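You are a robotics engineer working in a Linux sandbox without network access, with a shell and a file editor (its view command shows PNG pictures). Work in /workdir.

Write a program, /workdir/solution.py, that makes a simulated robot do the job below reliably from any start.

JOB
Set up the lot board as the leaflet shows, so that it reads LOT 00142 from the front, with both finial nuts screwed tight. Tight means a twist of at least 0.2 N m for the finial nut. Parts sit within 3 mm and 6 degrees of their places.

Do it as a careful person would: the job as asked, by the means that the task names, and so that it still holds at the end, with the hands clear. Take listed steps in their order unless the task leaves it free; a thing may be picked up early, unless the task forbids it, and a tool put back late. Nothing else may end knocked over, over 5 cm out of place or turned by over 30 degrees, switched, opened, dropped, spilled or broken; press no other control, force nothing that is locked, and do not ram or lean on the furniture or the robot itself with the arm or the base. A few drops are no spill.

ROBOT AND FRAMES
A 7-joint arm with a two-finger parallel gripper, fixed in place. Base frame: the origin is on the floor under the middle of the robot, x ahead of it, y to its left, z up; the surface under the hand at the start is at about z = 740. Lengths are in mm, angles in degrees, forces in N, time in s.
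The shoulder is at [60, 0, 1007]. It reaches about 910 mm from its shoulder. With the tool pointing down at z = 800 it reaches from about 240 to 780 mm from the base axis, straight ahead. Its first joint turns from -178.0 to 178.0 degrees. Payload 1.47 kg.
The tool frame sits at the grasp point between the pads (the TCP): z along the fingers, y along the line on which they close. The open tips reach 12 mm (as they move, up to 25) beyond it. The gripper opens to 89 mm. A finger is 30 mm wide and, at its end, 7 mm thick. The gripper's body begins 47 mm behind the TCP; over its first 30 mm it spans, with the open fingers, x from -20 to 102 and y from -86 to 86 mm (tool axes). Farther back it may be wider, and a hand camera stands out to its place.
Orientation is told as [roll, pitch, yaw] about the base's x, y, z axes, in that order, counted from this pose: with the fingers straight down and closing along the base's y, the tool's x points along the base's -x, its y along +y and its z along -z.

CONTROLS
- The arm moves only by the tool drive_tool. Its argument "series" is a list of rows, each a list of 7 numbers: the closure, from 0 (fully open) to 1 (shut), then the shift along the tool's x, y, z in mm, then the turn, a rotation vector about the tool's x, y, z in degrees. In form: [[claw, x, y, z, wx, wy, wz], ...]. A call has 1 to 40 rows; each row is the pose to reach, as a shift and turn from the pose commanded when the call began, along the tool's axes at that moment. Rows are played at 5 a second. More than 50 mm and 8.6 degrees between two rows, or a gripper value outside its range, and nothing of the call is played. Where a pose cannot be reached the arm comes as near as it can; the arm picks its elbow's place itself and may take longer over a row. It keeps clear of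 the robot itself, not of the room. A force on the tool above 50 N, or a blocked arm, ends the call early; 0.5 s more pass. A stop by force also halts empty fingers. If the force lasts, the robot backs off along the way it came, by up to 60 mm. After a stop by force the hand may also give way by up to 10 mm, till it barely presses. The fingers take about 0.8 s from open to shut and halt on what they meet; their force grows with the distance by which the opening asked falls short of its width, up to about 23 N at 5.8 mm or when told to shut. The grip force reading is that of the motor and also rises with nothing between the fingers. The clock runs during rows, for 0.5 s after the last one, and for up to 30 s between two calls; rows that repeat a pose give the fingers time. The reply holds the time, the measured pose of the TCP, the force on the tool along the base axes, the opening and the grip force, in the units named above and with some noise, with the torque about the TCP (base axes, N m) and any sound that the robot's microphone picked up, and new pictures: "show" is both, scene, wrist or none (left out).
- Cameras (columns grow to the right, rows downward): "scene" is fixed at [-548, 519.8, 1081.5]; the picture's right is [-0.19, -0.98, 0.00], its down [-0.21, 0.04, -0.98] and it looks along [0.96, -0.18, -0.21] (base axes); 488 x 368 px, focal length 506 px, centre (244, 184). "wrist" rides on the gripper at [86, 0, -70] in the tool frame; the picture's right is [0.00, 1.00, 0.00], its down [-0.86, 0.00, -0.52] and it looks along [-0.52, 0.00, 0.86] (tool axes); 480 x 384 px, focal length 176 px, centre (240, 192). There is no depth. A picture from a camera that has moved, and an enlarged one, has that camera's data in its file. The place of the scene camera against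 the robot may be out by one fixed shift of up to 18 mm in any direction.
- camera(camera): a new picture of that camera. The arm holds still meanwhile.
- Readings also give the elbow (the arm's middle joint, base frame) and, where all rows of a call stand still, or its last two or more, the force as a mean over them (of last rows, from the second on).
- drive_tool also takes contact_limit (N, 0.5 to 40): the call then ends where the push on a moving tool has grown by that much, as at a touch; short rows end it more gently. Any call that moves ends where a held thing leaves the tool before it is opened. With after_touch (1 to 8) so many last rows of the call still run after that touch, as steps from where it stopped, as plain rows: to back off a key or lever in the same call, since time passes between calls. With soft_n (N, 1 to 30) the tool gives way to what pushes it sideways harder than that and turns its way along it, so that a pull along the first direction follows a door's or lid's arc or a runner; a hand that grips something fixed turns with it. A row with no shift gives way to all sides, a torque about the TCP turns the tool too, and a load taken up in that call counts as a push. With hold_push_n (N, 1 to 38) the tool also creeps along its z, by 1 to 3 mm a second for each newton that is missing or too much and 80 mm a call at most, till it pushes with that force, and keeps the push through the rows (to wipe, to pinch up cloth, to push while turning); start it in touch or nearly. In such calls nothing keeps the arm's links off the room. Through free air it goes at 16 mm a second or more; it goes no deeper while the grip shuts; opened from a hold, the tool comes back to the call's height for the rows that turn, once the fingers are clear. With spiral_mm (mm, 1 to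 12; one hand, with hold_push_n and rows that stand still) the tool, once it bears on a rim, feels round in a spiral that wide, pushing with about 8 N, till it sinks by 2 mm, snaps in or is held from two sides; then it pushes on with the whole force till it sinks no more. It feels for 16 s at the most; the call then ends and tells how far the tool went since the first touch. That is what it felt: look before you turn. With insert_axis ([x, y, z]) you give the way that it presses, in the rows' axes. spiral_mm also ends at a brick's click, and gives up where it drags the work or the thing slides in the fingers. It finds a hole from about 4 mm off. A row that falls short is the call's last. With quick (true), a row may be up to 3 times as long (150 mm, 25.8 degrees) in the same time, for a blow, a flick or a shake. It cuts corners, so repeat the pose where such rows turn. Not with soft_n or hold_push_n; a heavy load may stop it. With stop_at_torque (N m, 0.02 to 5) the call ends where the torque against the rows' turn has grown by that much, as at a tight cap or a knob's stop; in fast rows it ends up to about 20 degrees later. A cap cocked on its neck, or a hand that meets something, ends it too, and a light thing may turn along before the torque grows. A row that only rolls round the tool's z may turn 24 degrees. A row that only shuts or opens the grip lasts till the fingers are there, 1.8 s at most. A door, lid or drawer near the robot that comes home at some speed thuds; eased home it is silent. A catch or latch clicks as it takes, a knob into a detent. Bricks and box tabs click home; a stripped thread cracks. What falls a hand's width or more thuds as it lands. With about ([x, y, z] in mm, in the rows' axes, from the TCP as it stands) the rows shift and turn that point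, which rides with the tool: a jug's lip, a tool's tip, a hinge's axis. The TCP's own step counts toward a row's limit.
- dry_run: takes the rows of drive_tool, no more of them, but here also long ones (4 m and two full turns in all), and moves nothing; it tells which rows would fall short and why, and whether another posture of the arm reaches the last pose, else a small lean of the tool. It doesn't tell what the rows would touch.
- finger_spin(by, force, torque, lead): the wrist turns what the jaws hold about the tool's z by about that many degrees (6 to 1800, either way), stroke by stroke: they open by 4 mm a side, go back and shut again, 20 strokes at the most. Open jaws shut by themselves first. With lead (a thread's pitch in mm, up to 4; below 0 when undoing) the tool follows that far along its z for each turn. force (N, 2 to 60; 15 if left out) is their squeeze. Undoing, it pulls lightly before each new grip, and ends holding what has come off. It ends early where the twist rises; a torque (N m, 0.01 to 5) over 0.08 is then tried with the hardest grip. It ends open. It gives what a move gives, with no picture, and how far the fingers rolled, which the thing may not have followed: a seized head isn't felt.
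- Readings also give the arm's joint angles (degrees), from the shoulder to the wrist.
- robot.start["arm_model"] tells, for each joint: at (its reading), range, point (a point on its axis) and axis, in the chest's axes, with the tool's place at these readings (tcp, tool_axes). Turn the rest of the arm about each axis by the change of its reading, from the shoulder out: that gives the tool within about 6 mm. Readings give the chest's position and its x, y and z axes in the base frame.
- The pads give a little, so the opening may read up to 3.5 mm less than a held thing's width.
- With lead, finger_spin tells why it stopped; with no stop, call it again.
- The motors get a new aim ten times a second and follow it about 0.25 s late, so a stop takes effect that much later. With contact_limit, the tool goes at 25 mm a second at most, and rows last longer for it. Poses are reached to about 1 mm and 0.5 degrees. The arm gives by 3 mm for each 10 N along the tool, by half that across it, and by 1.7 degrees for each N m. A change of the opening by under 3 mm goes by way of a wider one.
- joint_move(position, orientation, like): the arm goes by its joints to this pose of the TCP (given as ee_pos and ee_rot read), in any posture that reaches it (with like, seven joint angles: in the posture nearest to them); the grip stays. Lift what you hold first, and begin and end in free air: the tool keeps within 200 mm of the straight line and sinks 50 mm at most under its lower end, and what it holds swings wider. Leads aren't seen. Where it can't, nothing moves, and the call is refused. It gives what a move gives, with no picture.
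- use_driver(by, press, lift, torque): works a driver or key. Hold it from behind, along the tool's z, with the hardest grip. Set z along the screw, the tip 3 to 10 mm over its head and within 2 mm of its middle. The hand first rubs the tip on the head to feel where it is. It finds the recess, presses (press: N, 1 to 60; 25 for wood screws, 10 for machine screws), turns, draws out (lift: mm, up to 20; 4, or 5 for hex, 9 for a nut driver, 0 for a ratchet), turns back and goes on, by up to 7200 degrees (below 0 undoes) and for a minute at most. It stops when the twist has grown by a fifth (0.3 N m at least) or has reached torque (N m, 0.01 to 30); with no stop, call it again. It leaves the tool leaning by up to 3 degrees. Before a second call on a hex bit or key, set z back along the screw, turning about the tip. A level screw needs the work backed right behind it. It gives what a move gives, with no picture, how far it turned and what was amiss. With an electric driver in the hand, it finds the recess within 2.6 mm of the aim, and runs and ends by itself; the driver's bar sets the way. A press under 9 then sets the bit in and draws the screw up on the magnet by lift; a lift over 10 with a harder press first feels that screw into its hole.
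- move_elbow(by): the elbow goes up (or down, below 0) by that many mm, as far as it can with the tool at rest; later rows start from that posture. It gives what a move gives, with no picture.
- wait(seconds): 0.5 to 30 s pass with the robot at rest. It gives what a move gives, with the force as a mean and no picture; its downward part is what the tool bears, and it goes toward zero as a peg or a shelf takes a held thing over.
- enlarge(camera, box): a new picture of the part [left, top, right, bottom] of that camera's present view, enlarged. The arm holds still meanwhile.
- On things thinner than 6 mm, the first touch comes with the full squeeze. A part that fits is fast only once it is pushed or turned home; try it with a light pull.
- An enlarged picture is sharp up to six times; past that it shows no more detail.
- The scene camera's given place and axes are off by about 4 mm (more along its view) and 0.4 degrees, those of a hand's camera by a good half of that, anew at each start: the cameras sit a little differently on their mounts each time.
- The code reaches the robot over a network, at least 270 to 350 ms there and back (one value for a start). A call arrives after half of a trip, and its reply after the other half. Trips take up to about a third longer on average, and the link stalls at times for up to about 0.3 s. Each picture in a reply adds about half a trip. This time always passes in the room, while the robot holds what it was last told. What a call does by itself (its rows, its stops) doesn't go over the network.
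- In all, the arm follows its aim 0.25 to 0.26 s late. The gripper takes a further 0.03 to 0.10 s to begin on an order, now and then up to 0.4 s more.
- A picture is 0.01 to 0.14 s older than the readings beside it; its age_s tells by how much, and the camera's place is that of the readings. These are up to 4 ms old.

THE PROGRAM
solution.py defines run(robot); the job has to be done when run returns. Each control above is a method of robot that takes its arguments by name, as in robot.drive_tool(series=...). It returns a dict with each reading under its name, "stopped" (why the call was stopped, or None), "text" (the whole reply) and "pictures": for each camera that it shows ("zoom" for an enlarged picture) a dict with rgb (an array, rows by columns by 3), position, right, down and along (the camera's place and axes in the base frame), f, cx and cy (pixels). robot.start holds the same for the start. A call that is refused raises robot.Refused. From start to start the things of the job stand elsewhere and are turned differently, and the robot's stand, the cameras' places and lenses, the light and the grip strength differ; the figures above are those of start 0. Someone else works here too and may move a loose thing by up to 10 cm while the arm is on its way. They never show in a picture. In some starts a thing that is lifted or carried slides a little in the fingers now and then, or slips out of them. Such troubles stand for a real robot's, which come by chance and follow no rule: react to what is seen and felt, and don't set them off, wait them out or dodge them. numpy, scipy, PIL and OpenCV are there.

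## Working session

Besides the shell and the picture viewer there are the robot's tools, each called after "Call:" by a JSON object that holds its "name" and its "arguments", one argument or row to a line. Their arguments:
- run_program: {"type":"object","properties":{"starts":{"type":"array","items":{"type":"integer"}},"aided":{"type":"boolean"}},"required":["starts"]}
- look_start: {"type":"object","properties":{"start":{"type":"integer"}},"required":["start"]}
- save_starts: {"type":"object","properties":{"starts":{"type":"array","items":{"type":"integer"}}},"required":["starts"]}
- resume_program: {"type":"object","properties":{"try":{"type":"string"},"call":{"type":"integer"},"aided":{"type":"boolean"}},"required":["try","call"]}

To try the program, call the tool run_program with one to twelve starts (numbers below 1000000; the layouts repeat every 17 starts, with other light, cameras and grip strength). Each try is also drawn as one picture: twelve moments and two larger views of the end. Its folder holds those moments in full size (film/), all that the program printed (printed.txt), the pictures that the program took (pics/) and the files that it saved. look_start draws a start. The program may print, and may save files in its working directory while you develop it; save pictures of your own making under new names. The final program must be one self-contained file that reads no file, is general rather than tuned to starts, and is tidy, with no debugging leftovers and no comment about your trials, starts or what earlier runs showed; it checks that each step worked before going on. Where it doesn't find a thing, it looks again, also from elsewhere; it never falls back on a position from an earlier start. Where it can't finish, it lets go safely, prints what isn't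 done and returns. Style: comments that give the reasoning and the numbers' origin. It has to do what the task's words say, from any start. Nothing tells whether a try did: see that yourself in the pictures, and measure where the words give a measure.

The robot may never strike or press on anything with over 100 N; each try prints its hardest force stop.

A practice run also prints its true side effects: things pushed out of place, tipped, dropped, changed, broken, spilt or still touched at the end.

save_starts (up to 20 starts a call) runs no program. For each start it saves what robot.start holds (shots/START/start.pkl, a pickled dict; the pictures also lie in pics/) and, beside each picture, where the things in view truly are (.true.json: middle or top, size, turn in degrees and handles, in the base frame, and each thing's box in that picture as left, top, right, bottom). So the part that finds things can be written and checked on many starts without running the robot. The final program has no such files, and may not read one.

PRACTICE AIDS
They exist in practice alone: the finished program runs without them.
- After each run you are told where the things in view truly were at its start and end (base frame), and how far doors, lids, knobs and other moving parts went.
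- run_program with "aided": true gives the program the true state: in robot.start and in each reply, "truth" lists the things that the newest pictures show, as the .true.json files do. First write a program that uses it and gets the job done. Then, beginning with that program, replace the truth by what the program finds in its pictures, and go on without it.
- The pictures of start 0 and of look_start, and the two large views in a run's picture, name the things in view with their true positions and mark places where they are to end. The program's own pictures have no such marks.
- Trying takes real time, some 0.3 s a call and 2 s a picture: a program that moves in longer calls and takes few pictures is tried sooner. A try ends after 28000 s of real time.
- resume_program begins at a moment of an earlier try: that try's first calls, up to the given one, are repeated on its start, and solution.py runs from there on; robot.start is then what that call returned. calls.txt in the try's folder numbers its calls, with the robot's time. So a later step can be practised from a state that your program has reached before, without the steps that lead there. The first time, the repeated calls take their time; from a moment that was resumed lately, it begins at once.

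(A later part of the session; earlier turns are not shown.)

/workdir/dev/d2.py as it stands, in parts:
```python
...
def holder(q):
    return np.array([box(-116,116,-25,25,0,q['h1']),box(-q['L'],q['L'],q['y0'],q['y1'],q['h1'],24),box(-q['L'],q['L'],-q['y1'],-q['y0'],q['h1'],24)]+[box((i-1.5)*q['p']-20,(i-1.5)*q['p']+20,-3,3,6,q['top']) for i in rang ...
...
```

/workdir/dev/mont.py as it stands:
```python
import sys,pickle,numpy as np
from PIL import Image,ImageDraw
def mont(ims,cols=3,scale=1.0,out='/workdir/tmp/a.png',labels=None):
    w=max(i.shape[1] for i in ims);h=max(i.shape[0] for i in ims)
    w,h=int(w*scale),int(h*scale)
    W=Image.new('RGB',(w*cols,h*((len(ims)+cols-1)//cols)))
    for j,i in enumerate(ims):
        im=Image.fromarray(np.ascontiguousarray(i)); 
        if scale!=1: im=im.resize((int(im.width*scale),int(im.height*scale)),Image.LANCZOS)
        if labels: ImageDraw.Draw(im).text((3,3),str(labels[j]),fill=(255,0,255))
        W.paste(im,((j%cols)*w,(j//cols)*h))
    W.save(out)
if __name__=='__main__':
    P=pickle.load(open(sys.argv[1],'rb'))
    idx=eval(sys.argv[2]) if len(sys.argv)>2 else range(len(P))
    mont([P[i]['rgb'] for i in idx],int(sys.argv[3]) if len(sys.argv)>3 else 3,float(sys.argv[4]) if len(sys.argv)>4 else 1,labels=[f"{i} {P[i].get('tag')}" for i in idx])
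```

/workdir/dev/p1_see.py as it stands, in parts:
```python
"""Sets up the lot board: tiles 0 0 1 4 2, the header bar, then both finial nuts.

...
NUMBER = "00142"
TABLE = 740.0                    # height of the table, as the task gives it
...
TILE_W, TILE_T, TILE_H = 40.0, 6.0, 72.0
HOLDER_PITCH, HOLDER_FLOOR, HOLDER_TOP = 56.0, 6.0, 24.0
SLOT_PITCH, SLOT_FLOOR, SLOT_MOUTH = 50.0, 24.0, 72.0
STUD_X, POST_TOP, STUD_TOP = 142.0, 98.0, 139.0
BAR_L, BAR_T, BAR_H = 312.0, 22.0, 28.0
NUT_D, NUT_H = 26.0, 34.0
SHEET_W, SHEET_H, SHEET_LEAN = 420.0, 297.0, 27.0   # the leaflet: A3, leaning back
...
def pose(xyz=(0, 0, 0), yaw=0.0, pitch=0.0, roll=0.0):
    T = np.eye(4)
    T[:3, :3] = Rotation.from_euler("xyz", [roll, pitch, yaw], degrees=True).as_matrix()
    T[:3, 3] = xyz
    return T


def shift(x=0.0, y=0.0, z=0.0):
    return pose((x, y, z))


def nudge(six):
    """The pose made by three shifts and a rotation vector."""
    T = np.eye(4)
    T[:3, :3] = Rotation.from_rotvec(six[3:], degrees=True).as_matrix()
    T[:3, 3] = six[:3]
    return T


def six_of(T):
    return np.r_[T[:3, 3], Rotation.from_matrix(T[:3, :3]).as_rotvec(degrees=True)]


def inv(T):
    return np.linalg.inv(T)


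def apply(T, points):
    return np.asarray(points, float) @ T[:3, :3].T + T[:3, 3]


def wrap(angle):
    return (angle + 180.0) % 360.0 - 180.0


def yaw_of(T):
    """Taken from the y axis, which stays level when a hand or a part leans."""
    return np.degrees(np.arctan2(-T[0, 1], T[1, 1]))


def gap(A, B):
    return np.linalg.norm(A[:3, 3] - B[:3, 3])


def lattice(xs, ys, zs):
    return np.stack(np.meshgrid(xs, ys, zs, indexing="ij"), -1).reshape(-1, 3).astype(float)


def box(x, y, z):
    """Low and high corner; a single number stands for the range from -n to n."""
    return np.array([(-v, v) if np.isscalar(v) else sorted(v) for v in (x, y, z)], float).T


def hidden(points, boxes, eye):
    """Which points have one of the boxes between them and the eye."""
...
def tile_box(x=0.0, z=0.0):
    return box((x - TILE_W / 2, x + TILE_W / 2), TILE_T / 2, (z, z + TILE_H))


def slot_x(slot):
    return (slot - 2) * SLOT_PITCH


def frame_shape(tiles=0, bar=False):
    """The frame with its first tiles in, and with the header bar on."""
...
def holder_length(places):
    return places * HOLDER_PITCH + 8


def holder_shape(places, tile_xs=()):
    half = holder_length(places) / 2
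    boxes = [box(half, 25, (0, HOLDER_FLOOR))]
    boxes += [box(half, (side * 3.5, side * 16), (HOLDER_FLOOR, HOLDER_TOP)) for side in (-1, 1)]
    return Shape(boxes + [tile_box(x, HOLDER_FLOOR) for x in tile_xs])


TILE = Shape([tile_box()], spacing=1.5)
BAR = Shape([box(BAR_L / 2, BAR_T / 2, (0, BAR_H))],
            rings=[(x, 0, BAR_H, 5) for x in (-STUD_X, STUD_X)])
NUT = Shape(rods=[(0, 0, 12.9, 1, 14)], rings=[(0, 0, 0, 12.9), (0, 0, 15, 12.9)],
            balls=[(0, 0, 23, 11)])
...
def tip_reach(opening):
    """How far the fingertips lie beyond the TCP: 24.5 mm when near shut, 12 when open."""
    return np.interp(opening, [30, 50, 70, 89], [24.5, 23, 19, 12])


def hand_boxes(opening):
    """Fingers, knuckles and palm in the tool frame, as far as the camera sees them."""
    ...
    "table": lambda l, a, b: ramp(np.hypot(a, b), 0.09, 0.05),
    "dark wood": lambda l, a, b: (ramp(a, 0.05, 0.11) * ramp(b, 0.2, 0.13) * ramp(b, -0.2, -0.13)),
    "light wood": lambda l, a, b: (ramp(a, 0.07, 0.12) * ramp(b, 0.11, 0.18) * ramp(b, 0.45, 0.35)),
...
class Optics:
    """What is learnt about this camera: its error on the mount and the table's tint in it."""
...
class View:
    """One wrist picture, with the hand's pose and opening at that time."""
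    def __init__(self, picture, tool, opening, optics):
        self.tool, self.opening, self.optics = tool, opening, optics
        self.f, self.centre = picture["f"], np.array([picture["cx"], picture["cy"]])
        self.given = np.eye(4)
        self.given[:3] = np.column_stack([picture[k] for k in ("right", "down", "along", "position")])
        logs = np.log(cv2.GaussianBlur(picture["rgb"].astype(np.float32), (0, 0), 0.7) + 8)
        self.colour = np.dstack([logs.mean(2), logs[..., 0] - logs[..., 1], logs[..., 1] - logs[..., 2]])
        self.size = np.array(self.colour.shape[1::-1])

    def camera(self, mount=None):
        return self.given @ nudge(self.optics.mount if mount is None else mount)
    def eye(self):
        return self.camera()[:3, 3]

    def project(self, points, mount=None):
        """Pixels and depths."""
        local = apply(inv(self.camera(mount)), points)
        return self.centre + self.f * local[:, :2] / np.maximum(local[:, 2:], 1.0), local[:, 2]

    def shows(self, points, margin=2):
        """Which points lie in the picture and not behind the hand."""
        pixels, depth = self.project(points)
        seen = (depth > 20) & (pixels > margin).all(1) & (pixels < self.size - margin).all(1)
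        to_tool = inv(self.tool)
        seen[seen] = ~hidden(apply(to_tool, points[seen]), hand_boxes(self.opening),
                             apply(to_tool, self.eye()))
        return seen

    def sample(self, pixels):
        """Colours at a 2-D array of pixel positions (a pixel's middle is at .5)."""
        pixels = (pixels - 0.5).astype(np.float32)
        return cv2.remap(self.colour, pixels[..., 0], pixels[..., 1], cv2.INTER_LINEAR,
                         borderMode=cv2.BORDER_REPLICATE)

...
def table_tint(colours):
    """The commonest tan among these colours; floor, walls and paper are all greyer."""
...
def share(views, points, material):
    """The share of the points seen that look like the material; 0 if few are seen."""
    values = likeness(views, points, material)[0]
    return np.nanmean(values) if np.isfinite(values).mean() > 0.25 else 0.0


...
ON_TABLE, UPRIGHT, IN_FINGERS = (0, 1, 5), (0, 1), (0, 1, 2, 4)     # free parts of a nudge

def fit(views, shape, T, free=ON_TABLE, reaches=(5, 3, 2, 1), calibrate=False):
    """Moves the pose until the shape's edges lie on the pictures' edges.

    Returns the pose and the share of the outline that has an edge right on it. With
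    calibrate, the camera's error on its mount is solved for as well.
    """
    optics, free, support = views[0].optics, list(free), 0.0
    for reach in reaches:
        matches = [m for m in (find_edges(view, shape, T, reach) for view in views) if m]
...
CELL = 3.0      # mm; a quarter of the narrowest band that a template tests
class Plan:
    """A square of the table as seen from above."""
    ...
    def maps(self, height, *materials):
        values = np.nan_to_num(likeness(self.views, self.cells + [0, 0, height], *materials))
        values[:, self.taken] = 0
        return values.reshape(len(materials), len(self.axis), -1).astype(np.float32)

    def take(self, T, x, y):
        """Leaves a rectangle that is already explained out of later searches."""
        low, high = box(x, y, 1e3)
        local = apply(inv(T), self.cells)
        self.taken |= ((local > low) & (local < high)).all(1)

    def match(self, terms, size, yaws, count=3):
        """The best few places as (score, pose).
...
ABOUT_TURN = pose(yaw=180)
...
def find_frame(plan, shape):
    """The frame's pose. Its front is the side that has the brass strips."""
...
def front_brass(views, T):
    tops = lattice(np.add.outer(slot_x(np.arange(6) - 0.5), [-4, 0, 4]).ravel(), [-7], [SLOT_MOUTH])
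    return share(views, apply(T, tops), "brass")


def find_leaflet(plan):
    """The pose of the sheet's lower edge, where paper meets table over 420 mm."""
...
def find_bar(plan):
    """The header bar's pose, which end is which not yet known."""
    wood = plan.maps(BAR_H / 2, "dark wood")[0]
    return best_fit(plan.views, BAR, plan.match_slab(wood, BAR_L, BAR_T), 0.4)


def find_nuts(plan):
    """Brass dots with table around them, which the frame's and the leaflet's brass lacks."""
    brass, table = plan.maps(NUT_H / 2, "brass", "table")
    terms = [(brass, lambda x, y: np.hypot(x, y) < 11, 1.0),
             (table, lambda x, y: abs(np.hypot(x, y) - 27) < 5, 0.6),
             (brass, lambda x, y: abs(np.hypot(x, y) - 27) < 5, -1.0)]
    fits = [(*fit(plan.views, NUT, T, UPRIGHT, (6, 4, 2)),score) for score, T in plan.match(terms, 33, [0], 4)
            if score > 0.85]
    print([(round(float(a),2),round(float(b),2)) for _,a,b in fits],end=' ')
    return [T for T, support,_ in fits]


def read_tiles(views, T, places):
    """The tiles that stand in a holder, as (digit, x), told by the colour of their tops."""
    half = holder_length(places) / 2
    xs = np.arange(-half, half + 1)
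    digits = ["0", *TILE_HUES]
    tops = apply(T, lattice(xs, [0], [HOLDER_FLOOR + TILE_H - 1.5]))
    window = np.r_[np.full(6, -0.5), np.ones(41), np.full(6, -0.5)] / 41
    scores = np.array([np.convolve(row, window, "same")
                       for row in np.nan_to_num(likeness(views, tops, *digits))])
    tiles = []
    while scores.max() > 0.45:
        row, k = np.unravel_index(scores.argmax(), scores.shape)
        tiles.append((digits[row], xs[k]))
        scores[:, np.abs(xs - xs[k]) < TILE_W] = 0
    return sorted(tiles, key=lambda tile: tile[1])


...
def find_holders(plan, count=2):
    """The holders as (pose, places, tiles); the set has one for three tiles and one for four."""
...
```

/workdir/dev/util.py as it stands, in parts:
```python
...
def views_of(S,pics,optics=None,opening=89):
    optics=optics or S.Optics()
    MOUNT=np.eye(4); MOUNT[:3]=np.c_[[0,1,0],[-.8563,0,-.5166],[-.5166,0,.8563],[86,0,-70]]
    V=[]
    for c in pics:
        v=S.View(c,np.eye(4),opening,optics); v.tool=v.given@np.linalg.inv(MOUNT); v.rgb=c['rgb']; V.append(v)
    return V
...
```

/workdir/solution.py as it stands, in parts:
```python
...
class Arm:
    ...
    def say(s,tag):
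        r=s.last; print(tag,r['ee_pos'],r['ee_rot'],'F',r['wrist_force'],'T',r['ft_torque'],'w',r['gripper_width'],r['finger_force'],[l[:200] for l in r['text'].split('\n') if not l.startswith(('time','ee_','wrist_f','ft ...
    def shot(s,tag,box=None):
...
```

View /workdir/tmp/a.png

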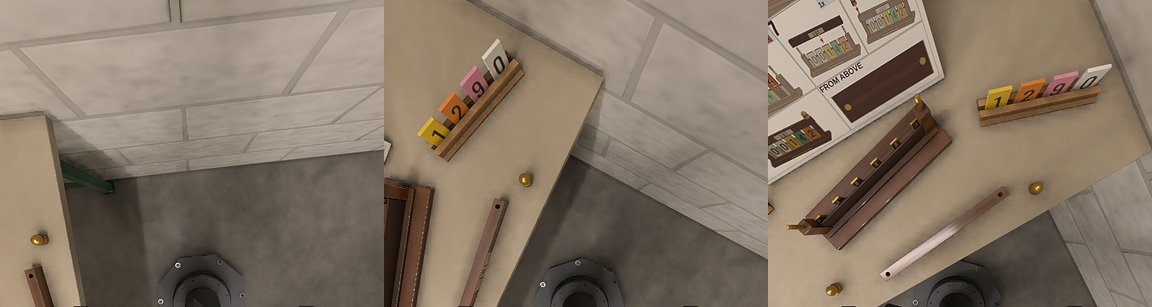

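```bash
cd /workdir
cd dev; python3 - <<'EOF'
s=open('p1_see.py').read()
a=s.index("    fits = [(*fit(plan.views, NUT"); b=s.index("def read_tiles")
s=s[:a]+'''    return [T for score, T in plan.match(terms, 33, [0], 2) if score > 1.15]      # full marks: 1.6


'''+s[b:]
s=s.replace('''        self.size = np.array(self.colour.shape[1::-1])
''','''        self.size = np.array(self.colour.shape[1::-1])
        self.screens = [(tool, hand_boxes(opening))]        # poses and boxes that block the view
''')
s=s.replace('''        to_tool = inv(self.tool)
        seen[seen] = ~hidden(apply(to_tool, points[seen]), hand_boxes(self.opening),
                             apply(to_tool, self.eye()))
''','''        for T, boxes in self.screens:
            seen[seen] = ~hidden(apply(inv(T), points[seen]), boxes, apply(inv(T), self.eye()))
''')
s=s.replace("self.tool, self.opening, self.optics = tool, opening, optics","self.tool, self.optics = tool, optics")
s+='''
def face_brightness(view, T, xs, y, zs):
    """Brightness over the face of a thing that the view sees, and whether that is its front."""
    front = apply(inv(T), view.eye())[1] < 0
    points = apply(T, lattice(xs, [-y if front else y], zs))
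    return view.colours(points)[view.shows(points), 0], front


def tile_facing(view, T):
    """The tile's pose, turned if need be so that its digit is on the front; None if unclear."""
    light, front = face_brightness(view, T, np.arange(-15, 16), TILE_T / 2, np.arange(26, 60))
    if len(light) < 500:
        return None
    ink = np.mean(light < np.percentile(light, 80) - 0.5)       # a digit inks a sixth or so
    note('ink', round(ink, 3), front)
    if 0.02 < ink < 0.05:
        return None
    return T if (ink >= 0.05) == front else T @ ABOUT_TURN


def bar_facing(view, T):
    """The bar's pose, turned so that the pale LOT plate is on its front; None if unclear."""
    zs = np.arange(8, 21)
    middle, front = face_brightness(view, T, np.arange(-32, 33), BAR_T / 2, zs)
    flanks, _ = face_brightness(view, T, np.r_[-75:-50, 50:75], BAR_T / 2, zs)
    if len(middle) < 400 or len(flanks) < 200:
        return None
    paler = np.percentile(middle, 70) - np.percentile(flanks, 70)
    note('paler', round(paler, 3), front)
    if 0.2 < paler < 0.35:
        return None
    return T if (paler >= 0.35) == front else T @ ABOUT_TURN


def note(*a):
    print(*[np.round(x, 2).tolist() if isinstance(x, (np.ndarray, float, np.floating)) else x for x in a])


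def tell(T):
    return np.r_[T[:3, 3], yaw_of(T)]

'''
open('p1_see.py','w').write(s)
s=open('util.py').read()
s=s.replace("v=S.View(c,np.eye(4),opening,optics); v.tool=v.given@np.linalg.inv(MOUNT);","v=S.View(c,np.eye(4),opening,optics); v=S.View(c,v.given@np.linalg.inv(MOUNT),opening,optics);")
open('util.py','w').write(s)
EOF
cat > p2_arm.py <<'EOF'

# ---------------------------------------------------------------- the arm
SHOULDER = np.array([60.0, 0.0])
FINGERS_DOWN = np.diag([-1.0, 1.0, -1.0, 1.0])
CAMERA_ON_HAND = np.array([86.0, 0.0, -70.0])
FULL_OPENING = 88.5


class Trouble(Exception):
    """A step has failed in a way that another try may mend."""


class Dropped(Trouble):
    """The thing in the fingers has left them."""


class GiveUp(Exception):
    """The job can't be finished."""


def hand(xyz, yaw, lean=0.0):
    """A tool pose with the fingers down; lean swings their tips towards the camera's side."""
    return pose(xyz, yaw) @ FINGERS_DOWN @ pose(pitch=lean)


def raised(T, by):
    return shift(z=by) @ T


def at_height(T, z):
    return raised(T, z - T[2, 3])


def polar(T):
    x, y = T[:2, 3] - SHOULDER
    return np.hypot(x, y), np.degrees(np.arctan2(y, x))


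def from_polar(radius, bearing, z):
    return np.r_[SHOULDER + radius * pose(yaw=bearing)[:2, 0], z]


def wrist_roll(T):
    """Roughly the last joint's angle at a pose, with the elbow up. It ends at 175 degrees."""
    return wrap(polar(T)[1] - yaw_of(T) - 180)


def hand_hull(opening):
    """Points on the hand in the tool frame, from the sizes that the task gives."""
    tip, half = tip_reach(opening), opening / 2
    both = np.array([-1, 1])
    return np.vstack([
        lattice([-15, 0, 15], both * (half + 7), [tip, tip - 15]),
        lattice([-17, 0, 17], both * (half + 18), [tip - 30, tip - 50]),
        lattice([-20, 0, 20], np.linspace(-1, 1, 11) * (55 + 0.7 * half), [-47, -77]),
        lattice(np.linspace(20, 102, 8), np.linspace(-24, 24, 5), [-47, -75, -100]),
        lattice([-45, 0, 45], [-50, 0, 50], [-100, -150, -200])])


class Arm:
    """Moves to poses in the base frame, always reckoned from the measured pose."""

    def __init__(self, robot):
        self.robot, self.optics = robot, Optics()
        self.claw = 0.0
        self.load = None        # the Part in the fingers
        self.read(robot.start)

    def read(self, reply):
        self.reply = reply
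        roll, pitch, yaw = reply["ee_rot"]
        self.T = pose(reply["ee_pos"], yaw, pitch, roll) @ FINGERS_DOWN
        self.opening = reply["gripper_width"]
        return reply

    def drive(self, poses, **options):
        """Plays the poses as rows; tells whether the call was stopped early."""
        rows = [[float(self.claw), *map(float, six_of(inv(self.T) @ T))] for T in poses]
        try:
            reply = self.read(self.robot.drive_tool(series=rows, **options))
        except self.robot.Refused as why:
            raise Trouble(f"the arm refused a move: {why}")
        if reply["stopped"] and 'as much as was asked' not in reply["stopped"]:
            note('STOP', reply["stopped"], tell(self.T), self.opening, reply['time_s'])
        if self.load and self.opening < self.load.thickness - 4:     # pads give 3.5 mm at most
            raise Dropped(f"the {self.load.name} slipped out of the fingers")
        return bool(reply["stopped"])

    def follow(self, poses, **options):
        """Plays a path of any length; tells whether it was stopped early."""
        while poses:
            # A call takes 40 rows, and a rotation vector less than half a turn.
            count = 1
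            while (count < min(len(poses), 40)
                   and np.linalg.norm(six_of(inv(self.T) @ poses[count])[3:]) < 160):
                count += 1
            if self.drive(poses[:count], **options):
                return True
            if gap(self.T, poses[count - 1]) > 15:
                raise Trouble("the arm fell short of a pose")
            poses = poses[count:]
        return False

    def line(self, goal, step=30.0, **options):
        """A straight move in steps of so many mm; tells whether it was stopped early."""
        move = six_of(inv(self.T) @ goal)
        count = int(max(np.linalg.norm(move[:3]) / step, np.linalg.norm(move[3:]) / 6)) + 1
        return self.follow([self.T @ nudge(move * (k + 1) / count) for k in range(count)], **options)

    def free_line(self, goal, step=30.0):
        if self.line(goal, step):
            raise Trouble(f"a move was stopped: {self.reply['stopped']}")

    def settle(self, goal, point=(0, 0, 0), within=0.5):
        """Corrects the joints' play until a point in the tool frame is where it should be."""
        for _ in range(4):
            if (np.linalg.norm((apply(self.T, point) - apply(goal, point))[..., :2], axis=-1).max() < within
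                    and gap(self.T, goal) < 1.5):
                break
            self.free_line(goal)

    def swing_path(self, goal, inset=0.0):
        """An arc round the shoulder, eased at both ends, that keeps the wrist within its range.

        inset draws the middle of the arc towards the shoulder.
        """
        def parts(T):
            return np.array([*polar(T), T[2, 3], wrist_roll(T)])

        def tilt(T):
            return six_of(inv(hand(T[:3, 3], yaw_of(T))) @ T)

        start, end = parts(self.T), parts(goal)
        joint = self.reply["joint angles"][6]
        start[3] = joint + wrap(start[3] - joint)
        change, tilting = end - start, tilt(goal) - tilt(self.T)
        length = np.linalg.norm([abs(change[0]) + 3 * inset, change[2],
                                 np.radians(change[1]) * max(start[0], end[0])])
        turn = np.linalg.norm([change[1] - change[3], *tilting[3:]])
        count = int(1.57 * max(length / 42, turn / 7)) + 1        # easing peaks at pi/2 of the mean
        poses = []
        for t in (1 - np.cos(np.pi * np.arange(1, count + 1) / count)) / 2:
            radius, bearing, z, roll = start + t * change
            poses.append(hand(from_polar(radius - inset * np.sin(np.pi * t), bearing, z),
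                              bearing - roll - 180) @ nudge(tilt(self.T) + t * tilting))
        return poses

    def open_to(self, opening):
        claw = np.clip(1 - opening / FULL_OPENING, 0, 1)
        if claw != self.claw:
            self.claw = claw
            self.drive([self.T] * 4)

    def look(self, points=None, margin=15.0):
        """A wrist picture, enlarged to the given points plus a margin in mm."""
        if points is None:
            return self.picture((100, 0, 380, 224))         # all that lies above the fingertips
        camera = self.T @ self.mounting
        local = apply(inv(camera), points)
        depth = np.maximum(local[:, 2:], 30)
        pixels = self.lens[1:] + self.lens[0] * local[:, :2] / depth
        pad = self.lens[0] * margin / depth
        size = 2 * self.lens[1:]
        low, high = np.clip((pixels - pad).min(0), 0, size), np.clip((pixels + pad).max(0), 0, size)
        half = size / 2 * np.clip(((high - low) / size).max(), 1 / 6, 1)    # sharp up to six times
        middle = np.clip((low + high) / 2, half, size - half)
        return self.picture((*(middle - half), *(middle + half)))

    def picture(self, area):
        picture = self.robot.enlarge(camera="wrist", box=[int(round(v)) for v in area])["pictures"]["zoom"]
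        view = View(picture, self.T, self.opening, self.optics)
        DUMP.append(dict(tool=self.T, opening=self.opening, mount=self.optics.mount.copy(), tint=self.optics.tint))
        if self.load:
            view.screens.append((self.T @ self.load.in_hand, self.load.screen))
        return view

    def learn_camera(self):
        picture = self.robot.start["pictures"]["wrist"]
        self.mounting = inv(self.T) @ View(picture, self.T, self.opening, self.optics).given
        self.lens = np.array([picture["f"], picture["cx"], picture["cy"]])

EOF
cat > p3_job.py <<'EOF'

# ---------------------------------------------------------------- the job
DUMP = []
ABOVE = TABLE + 210       # TCP height at which the fingertips clear the finished board by 25 mm
LOOK_LEAN = 18.0          # puts what is right under the camera well above the fingers in its picture


class Part:
    """A loose part: how it looks, how it is gripped, and where it is."""

    def __init__(self, name, shape, screen, thickness, opening, grips, T):
        self.name, self.shape, self.screen = name, shape, screen
        self.thickness, self.opening = thickness, opening
        self.grips = grips          # possible tool poses in the part's own frame
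        self.T = T
        self.in_hand = None         # its pose in the tool frame while held


def tile_part(digit, T):
    # The fingertips cover the top 18 mm, and so stay 6 mm over the slot's mouth.
    grips = [hand((0, 0, TILE_H - 18 + tip_reach(TILE_T)), yaw) for yaw in (0, 180)]
    return Part(f"tile {digit}", TILE, [box(21, 4.5, (-1, 73))], TILE_T, 22, grips, T)


def bar_part(T):
    # Leaning 30 degrees and 20 mm off the middle, the camera keeps one hole in view
    # while the bar is held. The pads' middle is 18 mm up, their lowest corner 2.
    grips = [pose(yaw=yaw) @ hand((-20, 0, 19), 0, 30) @ shift(z=-15) for yaw in (0, 180)]
    return Part("header bar", BAR, [box(158, 12.5, (-1, 29))], BAR_T, 38, grips, T)


def nut_part(T):
    # The pads take the drum, with their tips 3 mm over its underside.
    grips = [hand((0, 0, 3 + tip_reach(NUT_D)), yaw) for yaw in range(0, 360, 15)]
    return Part("finial nut", NUT, [box(14, 14, (-1, 35))], NUT_D, 42, grips, T)


def corners(low_high):
    return lattice(*low_high.T)


class Job:
    def __init__(self, robot):
        self.robot, self.arm = robot, Arm(robot)
        self.arm.learn_camera()
        self.frame = self.leaflet = self.bar = self.walls = None
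        self.nuts, self.holders = [], []
        self.tiles_in, self.bar_on, self.nuts_on = 0, False, 0

    # ------------------------------------------------------------ keeping clear
    def obstacles(self, skip=()):
        things = []
        if self.frame is not None and "frame" not in skip:
            things += [(self.frame, box(165, 48, (0, SLOT_FLOOR))),
                       (self.frame, box(156, 11, (0, POST_TOP + BAR_H * self.bar_on)))]
            things += [(self.frame, box((x - 13, x + 13), 13, (0, STUD_TOP + 21 * self.bar_on)))
                       for x in (-STUD_X, STUD_X)]
        for T, places, tiles in self.holders:
            if not any(gap(T, part.T) < 130 for part in skip if isinstance(part, Part) and part.shape is TILE):
                things.append((T, box(holder_length(places) / 2, 25, (0, HOLDER_TOP))))
                things += [(T, tile_box(x, HOLDER_FLOOR)) for _, x in tiles]
        things += [(part.T, part.screen[0]) for part in [self.bar, *self.nuts]
                   if part and part not in skip and part is not self.arm.load]
        if self.leaflet is not None:
            things.append((self.leaflet @ pose(roll=-SHEET_LEAN), box(SHEET_W / 2, (0, 90), (0, SHEET_H))))
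        return things

    def clearance(self, points, skip=()):
        least = 100.0
        for T, (low, high) in self.obstacles(skip):
            local = apply(inv(T), points)
            least = min(least, np.linalg.norm(local - np.clip(local, low, high), axis=1).min())
        if self.walls is not None:
            corner, distance = self.walls
            cells = np.clip(((points[:, :2] - corner) / CELL).astype(int), 0, len(distance) - 1)
            least = min(least, distance[cells[:, 0], cells[:, 1]].min())
        return least

    def strain(self, T, opening, skip=()):
        """How bad a hand pose is: near to other things, or near to the wrist's end stop."""
        room = self.clearance(apply(T, hand_hull(opening)), skip)
        roll = abs(wrist_roll(T))
        return max(0, 30 - room) ** 2 / 3 + max(0, roll - 140) ** 2 / 6 + roll / 90

    def map_walls(self, plan):
        """Pale grey beyond the table's edge is wall. Keeps each cell's distance from it."""
        grey, table = plan.maps(0, "paper", "table")
        wall = (grey > 0.4) & (table < 0.3) & (np.hypot(*plan.cells[:, :2].T) > 450).reshape(grey.shape)
        wall = cv2.morphologyEx(wall.astype(np.uint8), cv2.MORPH_OPEN, np.ones((11, 11)))
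        self.walls = plan.cells[0, :2], CELL * cv2.distanceTransform(1 - wall, cv2.DIST_L2, 3)

    def safe_height(self, T):
        """The TCP height at which hand and load clear everything that stands on the table."""
        load = self.arm.load
        if not load:
            return ABOVE
        lowest = apply(T @ load.in_hand, corners(load.screen[0]))[:, 2].min()
        return max(ABOVE, T[2, 3] - lowest + TABLE + STUD_TOP + 21 * self.bar_on + 15)

    def travel(self, goal):
        """Up, round, and to the goal or the safe height over it, whichever is higher."""
        arm = self.arm
        if arm.T[2, 3] < self.safe_height(arm.T) - 5:
            arm.free_line(at_height(arm.T, self.safe_height(arm.T)))
        goal = at_height(goal, max(goal[2, 3], self.safe_height(goal)))
        hull = hand_hull(arm.opening)
        if arm.load:
            hull = np.vstack([hull, apply(arm.load.in_hand, corners(arm.load.screen[0]))])
        paths = [arm.swing_path(goal, inset) for inset in (0, 50, 100, 150)]
        rooms = [min(40, self.clearance(np.vstack([apply(T, hull) for T in path]), ["frame"]))
                 for path in paths]
        if max(rooms) < 30 or np.argmax(np.round(rooms, -1)): note('rooms', np.array(rooms))
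        if arm.follow(paths[np.argmax(np.round(rooms, -1))]):
            raise Trouble(f"a move was stopped: {arm.reply['stopped']}")

    def look_down(self, spot, yaws, height=303.0):
        """Brings the camera over a spot on the table, at the easiest of the hand's yaws."""
        options = [hand((*spot[:2], TABLE + height), yaw, LOOK_LEAN) @ shift(*-CAMERA_ON_HAND)
                   for yaw in yaws]
        self.travel(min(options, key=lambda T: self.strain(T, self.arm.opening, ["frame"])
                        + abs(wrist_roll(T) - wrist_roll(self.arm.T)) / 30))

    # ------------------------------------------------------------ finding things
    def survey_view(self, bearing, radius=300.0, z=1170.0):
        """A picture outwards over the table. At this radius the hand stays near the robot."""
        self.travel(hand(from_polar(radius, bearing, z), bearing + 180, 26))
        return self.arm.look()

    def stand_up(self):
        """Goes up, in, and into the elbow-up posture that wrist_roll assumes."""
        arm = self.arm
        bearing = polar(arm.T)[1]
        place = from_polar(300, bearing, 1170)
        arm.free_line(at_height(arm.T, 1170))
        arm.free_line(shift(*(place - arm.T[:3, 3])) @ arm.T)
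        try:
            arm.read(self.robot.joint_move(position=place.tolist(), orientation=[0, 0, wrap(bearing + 180)],
                                           like=[bearing, -30, 0, 110, 0, 90, 0]))
        except self.robot.Refused as why:
            raise GiveUp(f"the arm can't reach its working posture: {why}")

    def sweep(self):
        """Looks round until the frame shows; returns the views by their bearing."""
        optics, first = self.arm.optics, polar(self.arm.T)[1]
        views, bearing = {}, first
        for _ in range(8):
            view = views[bearing] = self.survey_view(bearing)
            optics.tint = table_tint(np.vstack([v.colour[::4, ::4].reshape(-1, 3) for v in views.values()]))
            self.frame = find_frame(Plan([view], from_polar(450, bearing, 0), 400), frame_shape())
            if self.frame is not None:
                return views
            # Go on at the side that shows more dark wood, but in the end try both.
            ends = min(views), max(views)
            wood = [share([views[end]], lattice([0], [0], [0]) + [
                from_polar(r, end + side * a, TABLE) for r in range(280, 700, 10) for a in range(0, 40)],
                "dark wood") for end, side in zip(ends, (-1, 1))]
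            right = (wood[0] > wood[1] and ends[0] > first - 80) or ends[1] > first + 80
            bearing = ends[0] - 30 if right else ends[1] + 30
        raise GiveUp("the lot board frame isn't to be seen")

    def survey(self):
        """Finds all the things. Where one is missing, looks further round and from elsewhere."""
        self.stand_up()
        seen = self.sweep()
        middle = polar(self.frame)[1]
        views = [view for bearing, view in seen.items() if abs(bearing - middle) < 65]
        ring = apply(self.frame, lattice(np.arange(-200, 201, 5), [-90, -70, 70, 90], [0]))
        colours = np.vstack([view.sample(view.project(ring[view.shows(ring)])[0][None])[0]
                             for view in views if view.shows(ring).any()])
        self.arm.optics.tint = table_tint(colours)
        for offsets, radius, z in (((-35, 0, 35), 300, 1170), ((-55, -18, 18, 55), 340, 1200)):
            wanted = [middle + d for d in offsets
                      if radius != 300 or min(abs(middle + d - b) for b in seen) > 10]
            views += [self.survey_view(b, radius, z)
                      for b in sorted(wanted, reverse=polar(self.arm.T)[1] > middle)]
            plan = Plan(views, from_polar(400, middle, 0), 560)
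            plan.take(self.frame, 165, 48)
            self.leaflet = find_leaflet(plan)
            if self.leaflet is not None:
                plan.take(self.leaflet, SHEET_W / 2 + 5, (5, 200))
                for view in views:
                    view.screens.append((self.leaflet @ pose(roll=-SHEET_LEAN) @ shift(z=-5),
                                         [box(SHEET_W / 2 + 12, (0, 1), (0, SHEET_H + 20))]))
            self.map_walls(plan)
            bar, nuts, self.holders = find_bar(plan), find_nuts(plan), find_holders(plan)
            self.bar = None if bar is None else bar_part(bar)
            self.nuts = [nut_part(T) for T in nuts]
            if self.bar and len(self.nuts) == 2 and len(self.holders) == 2 and self.leaflet is not None:
                break
        note('survey', len(views), 'frame', tell(self.frame), 'bar', tell(bar), 'nuts', *[tell(T) for T in nuts], 'leaflet', tell(self.leaflet))
        for T, p, tiles in self.holders: note(' holder', tell(T), p, [(d, int(x)) for d, x in tiles])

    def plan_round(self, T, turn):
        """Fresh pictures of the place round a thing, from a side that changes with each turn."""
        self.arm.open_to(FULL_OPENING) if not self.arm.load else None
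        bearing = polar(T)[1]
        offsets, radius, z = (((-12, 12), 320, 1170), ((-30, 0, 30), 340, 1200), ((-45, -15, 15, 45), 290, 1130))[turn]
        plan = Plan([self.survey_view(bearing + d, radius, z) for d in offsets], T[:2, 3], 330 + 100 * turn)
        if self.leaflet is not None:
            plan.take(self.leaflet, SHEET_W / 2 + 5, (5, 400))
        return plan

    def search(self, name, T, finder):
        """Looks for a thing that isn't where it was, up to three times."""
        for turn in range(3):
            found = finder(self.plan_round(T, turn))
            if found is not None:
                note('found again', name)
                return found
        raise GiveUp(f"the {name} isn't to be seen")

    def board(self):
        return frame_shape(self.tiles_in, self.bar_on)

    def calibrate(self):
        """Sees the frame from both ends and two heights, which also gives the camera's error."""
        for _ in range(3):
            views = []
            for turn, x, height in ((0, -70, 303), (0, 70, 400), (180, 70, 303), (180, -70, 400)):
                spot = apply(self.frame, (x, 0, 0))
                self.look_down(spot, yaw_of(self.frame) + turn + np.array([0, -25, 25]), height)
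                views.append(self.arm.look(apply(self.frame, corners(box(165, 48, (0, 70)))), 10))
                views.append(self.arm.look(apply(self.frame, corners(box((x - 35, x + 35), 45, (20, 72)))), 5))
            self.arm.optics.mount = np.zeros(6)
            T, support = fit(views, self.board(), self.frame, reaches=(6, 5, 4, 3, 2, 1.5, 1), calibrate=True)
            note('calibrate', tell(T), support, self.arm.optics.mount, front_brass(views, T))
            if support > 0.4 and front_brass(views, T) > 0.5:
                self.frame = T
                return
            self.arm.optics.mount = np.zeros(6)
            self.find_frame_again()
        raise GiveUp("the frame can't be measured")

    def find_frame_again(self):
        self.frame = self.search("frame", self.frame, lambda plan: find_frame(plan, self.board()))

    def check_frame(self, *areas):
        """Measures the frame afresh from where the hand is; tells whether it is still there."""
        views = [self.arm.look(apply(self.frame, corners(area)), 8) for area in areas]
        T, support = fit(views, self.board(), self.frame, reaches=(4, 2, 1.5, 1))
        note('  frame', tell(T), support, six_of(inv(self.frame) @ T)[[0, 1, 5]])
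        if support > 0.35:
            self.frame = T
        return support > 0.35

    # ------------------------------------------------------------ picking and placing
    def choose_grip(self, part, place=None):
        def cost(grip):
            total = self.strain(part.T @ grip, part.opening, [part])
            return total if place is None else total + self.strain(place @ grip, part.opening, [part, "frame"])
        grip = min(part.grips, key=cost)
        note('  grip', part.name, np.array([cost(g) for g in part.grips[:4]]), cost(grip), 'roll', wrist_roll(part.T @ grip), None if place is None else wrist_roll(place @ grip))
        return grip

    def measure(self, part, reaches):
        """Fits the part in pictures from where the hand is; returns how far off it was."""
        views = [self.arm.look(apply(part.T, corners(part.screen[0])), 15)]
        if part.shape is BAR:
            views += [self.arm.look(apply(part.T, [(x, 0, BAR_H)]), 22) for x in (-STUD_X, STUD_X)
                      if views[0].shows(apply(part.T, [(x, 0, BAR_H)]))[0]]
        if part.shape is TILE:
            T, places, tiles = min(self.holders, key=lambda holder: gap(holder[0], part.T))
            others = [tile_box(x, HOLDER_FLOOR) for _, x in tiles if gap(T @ shift(x, 0, HOLDER_FLOOR), part.T) > 25]
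            for view in views:
                view.screens.append((T, holder_shape(places).boxes + others))
        T, support = fit(views, part.shape, part.T, ON_TABLE if part.shape is BAR else UPRIGHT, reaches)
        material, points = {TILE: (part.name[-1], lattice(np.arange(-17, 18, 2), [-1, 1], [TILE_H])),
                            BAR: ("dark wood", lattice(np.arange(-130, 131, 4), [-8, 8], [BAR_H])),
                            NUT: ("brass", lattice([-6, 0, 6], [-6, 0, 6], [25]))}[part.shape]
        colour = share(views, apply(T, points), material)
        note('  measure', part.name, tell(T), support, colour, six_of(inv(part.T) @ T)[[0, 1, 5]])
        if support < 0.35 or colour < 0.3:
            raise Trouble(f"the {part.name} isn't where it was")
        moved, part.T = gap(T, part.T), T
        return moved

    def pick(self, part, place):
        arm = self.arm
        grip = self.choose_grip(part, place)
        self.look_down(part.T[:2, 3], [yaw_of(part.T @ grip)])
        self.measure(part, (6, 4, 2, 1))
        arm.open_to(part.opening)
        self.travel(part.T @ grip)
        # A last look with the fingertips just over the part, in case it has been moved.
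        if arm.line(raised(part.T @ grip, 40), 10, contact_limit=5):
            raise Trouble(f"something is in the way over the {part.name}")
        if self.measure(part, (3, 2, 1)) > 3:
            raise Trouble(f"the {part.name} has moved")
        goal = part.T @ grip
        arm.settle(raised(goal, 38), within=1.0)
        if arm.line(goal, 5, contact_limit=4):
            raise Trouble(f"the fingers met something at the {part.name}")
        arm.settle(goal)
        arm.open_to(0)
        note('  gripped', arm.opening, six_of(inv(goal) @ arm.T))
        if abs(arm.opening - part.thickness + 1) > 3:
            arm.open_to(part.opening)
            raise Trouble(f"the fingers missed the {part.name}")
        # The pads centre and square the part across themselves; the rest stays as it stood.
        off = six_of(inv(arm.T) @ part.T @ grip) * [1, 0, 1, 0, 1, 0]
        part.in_hand = nudge(off) @ inv(grip)
        part.grip = grip
        arm.load = part
        arm.free_line(raised(arm.T, 30), 6)

    def measure_held(self):
        """Finds how the part sits in the fingers now, as it may have slid."""
        arm, part = self.arm, self.arm.load
        T = arm.T @ part.in_hand
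        if part.shape is BAR:
            views = [arm.picture((120, 0, 360, 192)), arm.picture((200, 0, 280, 64))]
        else:
            views = [arm.look(apply(T, corners(part.screen[0])), 8)]
        for view in views:
            view.screens.pop()
        T2, support = fit(views, part.shape, T, IN_FINGERS, (4, 3, 2, 1))
        note('  held', part.name, six_of(inv(T) @ T2), support, arm.opening)

    def lower(self, place, top, limit, keys):
        """Lowers the load from a height over its place until it touches; returns the height left."""
        arm = self.arm
        goal = place @ inv(arm.load.in_hand)
        points = apply(arm.load.in_hand, keys)
        arm.line(raised(goal, top + 6), 10, contact_limit=limit)
        arm.settle(raised(goal, top + 3), points)
        note('  aim', (apply(arm.T, points) - apply(goal, points))[:, :2])
        arm.line(raised(goal, -5), 3, contact_limit=limit)
        left = (arm.T @ arm.load.in_hand)[2, 3] - place[2, 3]
        note('  lowered', left, arm.reply['wrist_force'], arm.reply['ft_torque'])
        return left

    def release(self, opening):
        self.arm.load = None
        self.arm.open_to(opening)
        self.arm.free_line(raised(self.arm.T, 30), 10)

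    def approach(self, spot, top, area):
        """Carries the load over its place on the frame, measuring frame and load on the way."""
        arm = self.arm
        for _ in range(3):
            aside = shift(y=45 * np.sign(apply(inv(self.frame), (*SHOULDER, 0))[1])) if arm.load.shape is BAR else shift()
            self.travel(self.frame @ aside @ spot @ inv(arm.load.in_hand))
            if self.check_frame(box(165, 48, (0, 90)), area):
                self.travel(self.frame @ spot @ inv(arm.load.in_hand))
                self.measure_held()
                return
            self.find_frame_again()
        raise Trouble("the frame isn't where it was")

    # ------------------------------------------------------------ tiles
    def find_tile(self, digit):
        """Looks at the holders from the side until one shows the digit's tile and its face."""
        order = sorted(range(len(self.holders)), key=lambda k: digit not in dict(self.holders[k][2]))
        for k in order:
            T, places, tiles = self.holders[k]
            near = np.sign(apply(inv(T), (*SHOULDER, 0))[1])
            for side in (130 * near, 90 * near, -90 * near):
                self.look_down(apply(T, (0, side, 0)), [yaw_of(T), yaw_of(T) + 180])
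                view = self.arm.look(apply(T, corners(box(holder_length(places) / 2, 25, (0, 78)))), 12)
                T, support = fit([view], holder_shape(places, [x for _, x in tiles]), T, reaches=(6, 4, 2, 1))
                tiles = read_tiles([view], T, places)
                note(' holder', tell(T), support, [(d, int(x)) for d, x in tiles])
                if support < 0.35:
                    raise Trouble("a tile holder isn't where it was")
                self.holders[k] = T, places, tiles
                if digit not in dict(tiles):
                    break
                facing = tile_facing(view, T @ shift(dict(tiles)[digit], 0, HOLDER_FLOOR))
                if facing is not None:
                    return tile_part(digit, facing)
        raise Trouble(f"no tile {digit} shows in the holders")

    def find_holders_again(self):
        for k, (T, places, _) in enumerate(self.holders):
            def finder(plan):
                plan.take(self.frame, 165, 48)
                return next((h for h in find_holders(plan) if h[1] == places), None)
            self.holders[k] = self.search("tile holder", T, finder)

    def set_tile(self, slot):
        digit, spot = NUMBER[slot], shift(slot_x(slot), 0, SLOT_FLOOR)
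        self.arm.open_to(FULL_OPENING)
        tile = self.find_tile(digit)
        self.pick(tile, self.frame @ spot)
        for T, _, tiles in self.holders:
            tiles[:] = [(d, x) for d, x in tiles if gap(T @ shift(x, 0, HOLDER_FLOOR), tile.T) > 25]
        self.measure_held()
        depth = SLOT_MOUTH - SLOT_FLOOR
        self.approach(spot, depth, box((slot_x(slot) - 60, slot_x(slot) + 60), 48, (15, 72)))
        left = self.lower(self.frame @ spot, depth, 5, [(-20, 0, 0), (20, 0, 0)])
        if left > 3:
            raise GiveUp("the tile didn't go in")
        self.release(18)
        self.tiles_in += 1

    # ------------------------------------------------------------ header bar
    def set_bar(self):
        bar, spot = self.bar, shift(z=POST_TOP)
        self.arm.open_to(FULL_OPENING)
        for side in sorted((-120, 120), key=lambda y: abs(polar(bar.T @ shift(y=y))[0] - 400)):
            self.look_down(apply(bar.T, (0, side, 0)), [yaw_of(bar.T), yaw_of(bar.T) + 180])
            self.measure(bar, (6, 4, 2, 1))
            facing = bar_facing(self.arm.look(apply(bar.T, corners(box(78, 11, (0, 28)))), 5), bar.T)
            if facing is not None:
                break
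        else:
            raise Trouble("the header bar's LOT plate doesn't show")
        bar.T = facing
        self.pick(bar, self.frame @ spot)
        self.measure_held()
        self.approach(spot, STUD_TOP - POST_TOP, box(70, 48, (15, 72)))
        left = self.lower(self.frame @ spot, STUD_TOP - POST_TOP, 5, [(-STUD_X, 0, 0), (STUD_X, 0, 0)])
        self.measure_held()
        if left > 3:
            raise GiveUp("the bar didn't go on")
        self.release(38)
        self.bar, self.bar_on = None, True

    # ------------------------------------------------------------ nuts
    def set_nut(self, x):
        arm, spot = self.arm, shift(x, 0, POST_TOP + BAR_H)
        arm.open_to(FULL_OPENING)
        nut = min(self.nuts, key=lambda part: gap(part.T, self.frame @ spot))
        self.pick(nut, None)
        self.measure_held()
        # The nut is round, so the hand may arrive at any yaw: along the bar, camera inwards.
        turn = yaw_of(self.frame) + 180 * (x < 0) - yaw_of(nut.grip)
        spot = spot @ pose(yaw=turn - yaw_of(self.frame))
        self.approach(spot, 13, box((x - 25, x + 25), 25, (POST_TOP, STUD_TOP)))
        left = self.lower(self.frame @ spot, STUD_TOP - POST_TOP - BAR_H, 4, [(0, 0, 0)])
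        if left > 10:
            raise GiveUp("the nut didn't go on")
        arm.load = None
        self.nuts.remove(nut)
        for _ in range(5):
            reply = arm.read(self.robot.finger_spin(by=1800, force=15, torque=0.3, lead=1.25))
            note('  spin', reply['text'].split('mean force')[-1].replace('\n', '|'), tell(arm.T), reply['joint angles'][6])
            if "twist" in reply["text"]:
                break
        arm.claw = 1 - arm.opening / FULL_OPENING
        self.release(45)
        self.nuts_on += 1


def run(robot):
    job = Job(robot)
    try:
        job.survey()
        job.calibrate()
        for slot in range(5):
            job.set_tile(slot)
        job.set_bar()
        for x in (-STUD_X, STUD_X):
            job.set_nut(x)
        job.survey_view(polar(job.frame)[1])
    except (Trouble, GiveUp) as why:
        print("NOT DONE:", why)
    import pickle
    pickle.dump(DUMP, open('dump.pkl', 'wb'))
EOF
cat > build.sh <<'EOF'
cd /workdir/dev; cat p1_see.py p2_arm.py p3_job.py > ../solution.py; python3 -m py_compile ../solution.py
EOF
sh build.sh
```

```text
(no output)
```

Call:
{"name": "run_program", "arguments": {
  "starts": [36]
}}

```text
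start 36: the program ran to its end; ended at 117 s after 54 calls; force stops 0; side effects: lb zero b is still touched; picture: runs/010_start36/film.png
truly, at the start (base frame, mm): lot board frame middle [370.0, 277.0, 809.0], turned 66.0 degrees; number zero tile middle [225.0, 536.0, 782.0], turned -33.0 degrees; number zero tile middle [621.0, 56.0, 782.0], turned -43.0 degrees; number one tile middle [498.0, 170.0, 782.0], turned -43.0 degrees; number four tile middle [178.0, 567.0, 782.0], turned -33.0 degrees; number two tile middle [539.0, 132.0, 782.0], turned -43.0 degrees; header bar middle [521.0, -50.0, 754.0], turned -39.0 degrees; finial nut middle [205.0, 443.0, 757.0], turned -106.0 degrees; finial nut middle [487.0, 78.0, 757.0], turned 55.0 degrees; number nine tile middle [580.0, 94.0, 782.0], turned -43.0 degrees; tile holder middle [560.0, 113.0, 752.0], turned -43.0 degrees
truly, at the end (base frame, mm): lot board frame middle [370.0, 277.0, 809.0], turned 66.0 degrees; number zero tile middle [225.0, 536.0, 782.0], turned -33.0 degrees; number zero tile middle [329.0, 186.0, 800.0], turned 66.0 degrees; number one tile middle [498.0, 170.0, 782.0], turned -43.0 degrees; number four tile middle [178.0, 567.0, 782.0], turned -33.0 degrees; number two tile middle [539.0, 132.0, 782.0], turned -43.0 degrees; header bar middle [521.0, -50.0, 754.0], turned -39.0 degrees; finial nut middle [205.0, 443.0, 757.0], turned -106.0 degrees; finial nut middle [487.0, 78.0, 757.0], turned 55.0 degrees; tile holder middle [560.0, 113.0, 752.0], turned -43.0 degrees; number nine tile middle [580.0, 94.0, 782.0], turned -43.0 degrees; number seven tile middle [272.0, 506.0, 782.0], turned -33.0 degrees; tile holder middle [225.0, 536.0, 752.0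], turned -33.0 degrees; leaflet middle [619.0, 454.0, 873.0], turned -40.0 degrees
survey 5 frame [366.41, 275.64, 740.0, 66.26] bar [518.33, -50.93, 740.0, 141.19] nuts [484.38, 76.52, 740.0, -0.0] [202.38, 439.52, 740.0, -0.0] leaflet [556.38, 376.52, 740.0, -39.0]
 holder [555.89, 111.97, 740.0, 137.27] 4 [('0', -83), ('9', -27), ('2', 28), ('1', 83)]
 holder [222.32, 532.06, 740.0, 147.02] 3 [('7', -56), ('0', 0), ('4', 55)]
calibrate [369.35, 276.92, 740.0, 66.04] 0.82 [1.82, -1.78, -4.22, 0.01, -0.16, 0.12] 0.94
 holder [560.92, 112.63, 740.0, 137.06] 0.82 [('0', -84), ('9', -27), ('2', 29), ('1', 85)]
ink 0.27 False
  grip tile 0 [15.39, 0.89] 0.89 roll 48.57 -31.42
  measure tile 0 [621.33, 55.47, 746.0, -42.94] 1.0 1.0 [-0.83, -0.69, -0.0]
  measure tile 0 [620.75, 55.88, 746.0, -42.94] 0.99 1.0 [-0.71, -0.1, -0.0]
  gripped 6.1 [0.23, 0.17, -0.1, -0.1, -0.2, -0.14]
  held tile 0 [0.42, -0.36, 1.27, 0.0, -0.43, 0.0] 1.0 6.1
  frame [369.54, 277.04, 740.0, 66.07] 0.89 [0.18, -0.13, 0.03]
  held tile 0 [0.92, 0.16, -0.92, 0.0, 0.77, -0.0] 0.99 6.1
  aim [[0.42, 0.09], [0.15, 0.21]]
  lowered 3.9 [-0.1, 0.6, 0.8] [0.0, 0.02, 0.01]
NOT DONE: the tile didn't go in
```

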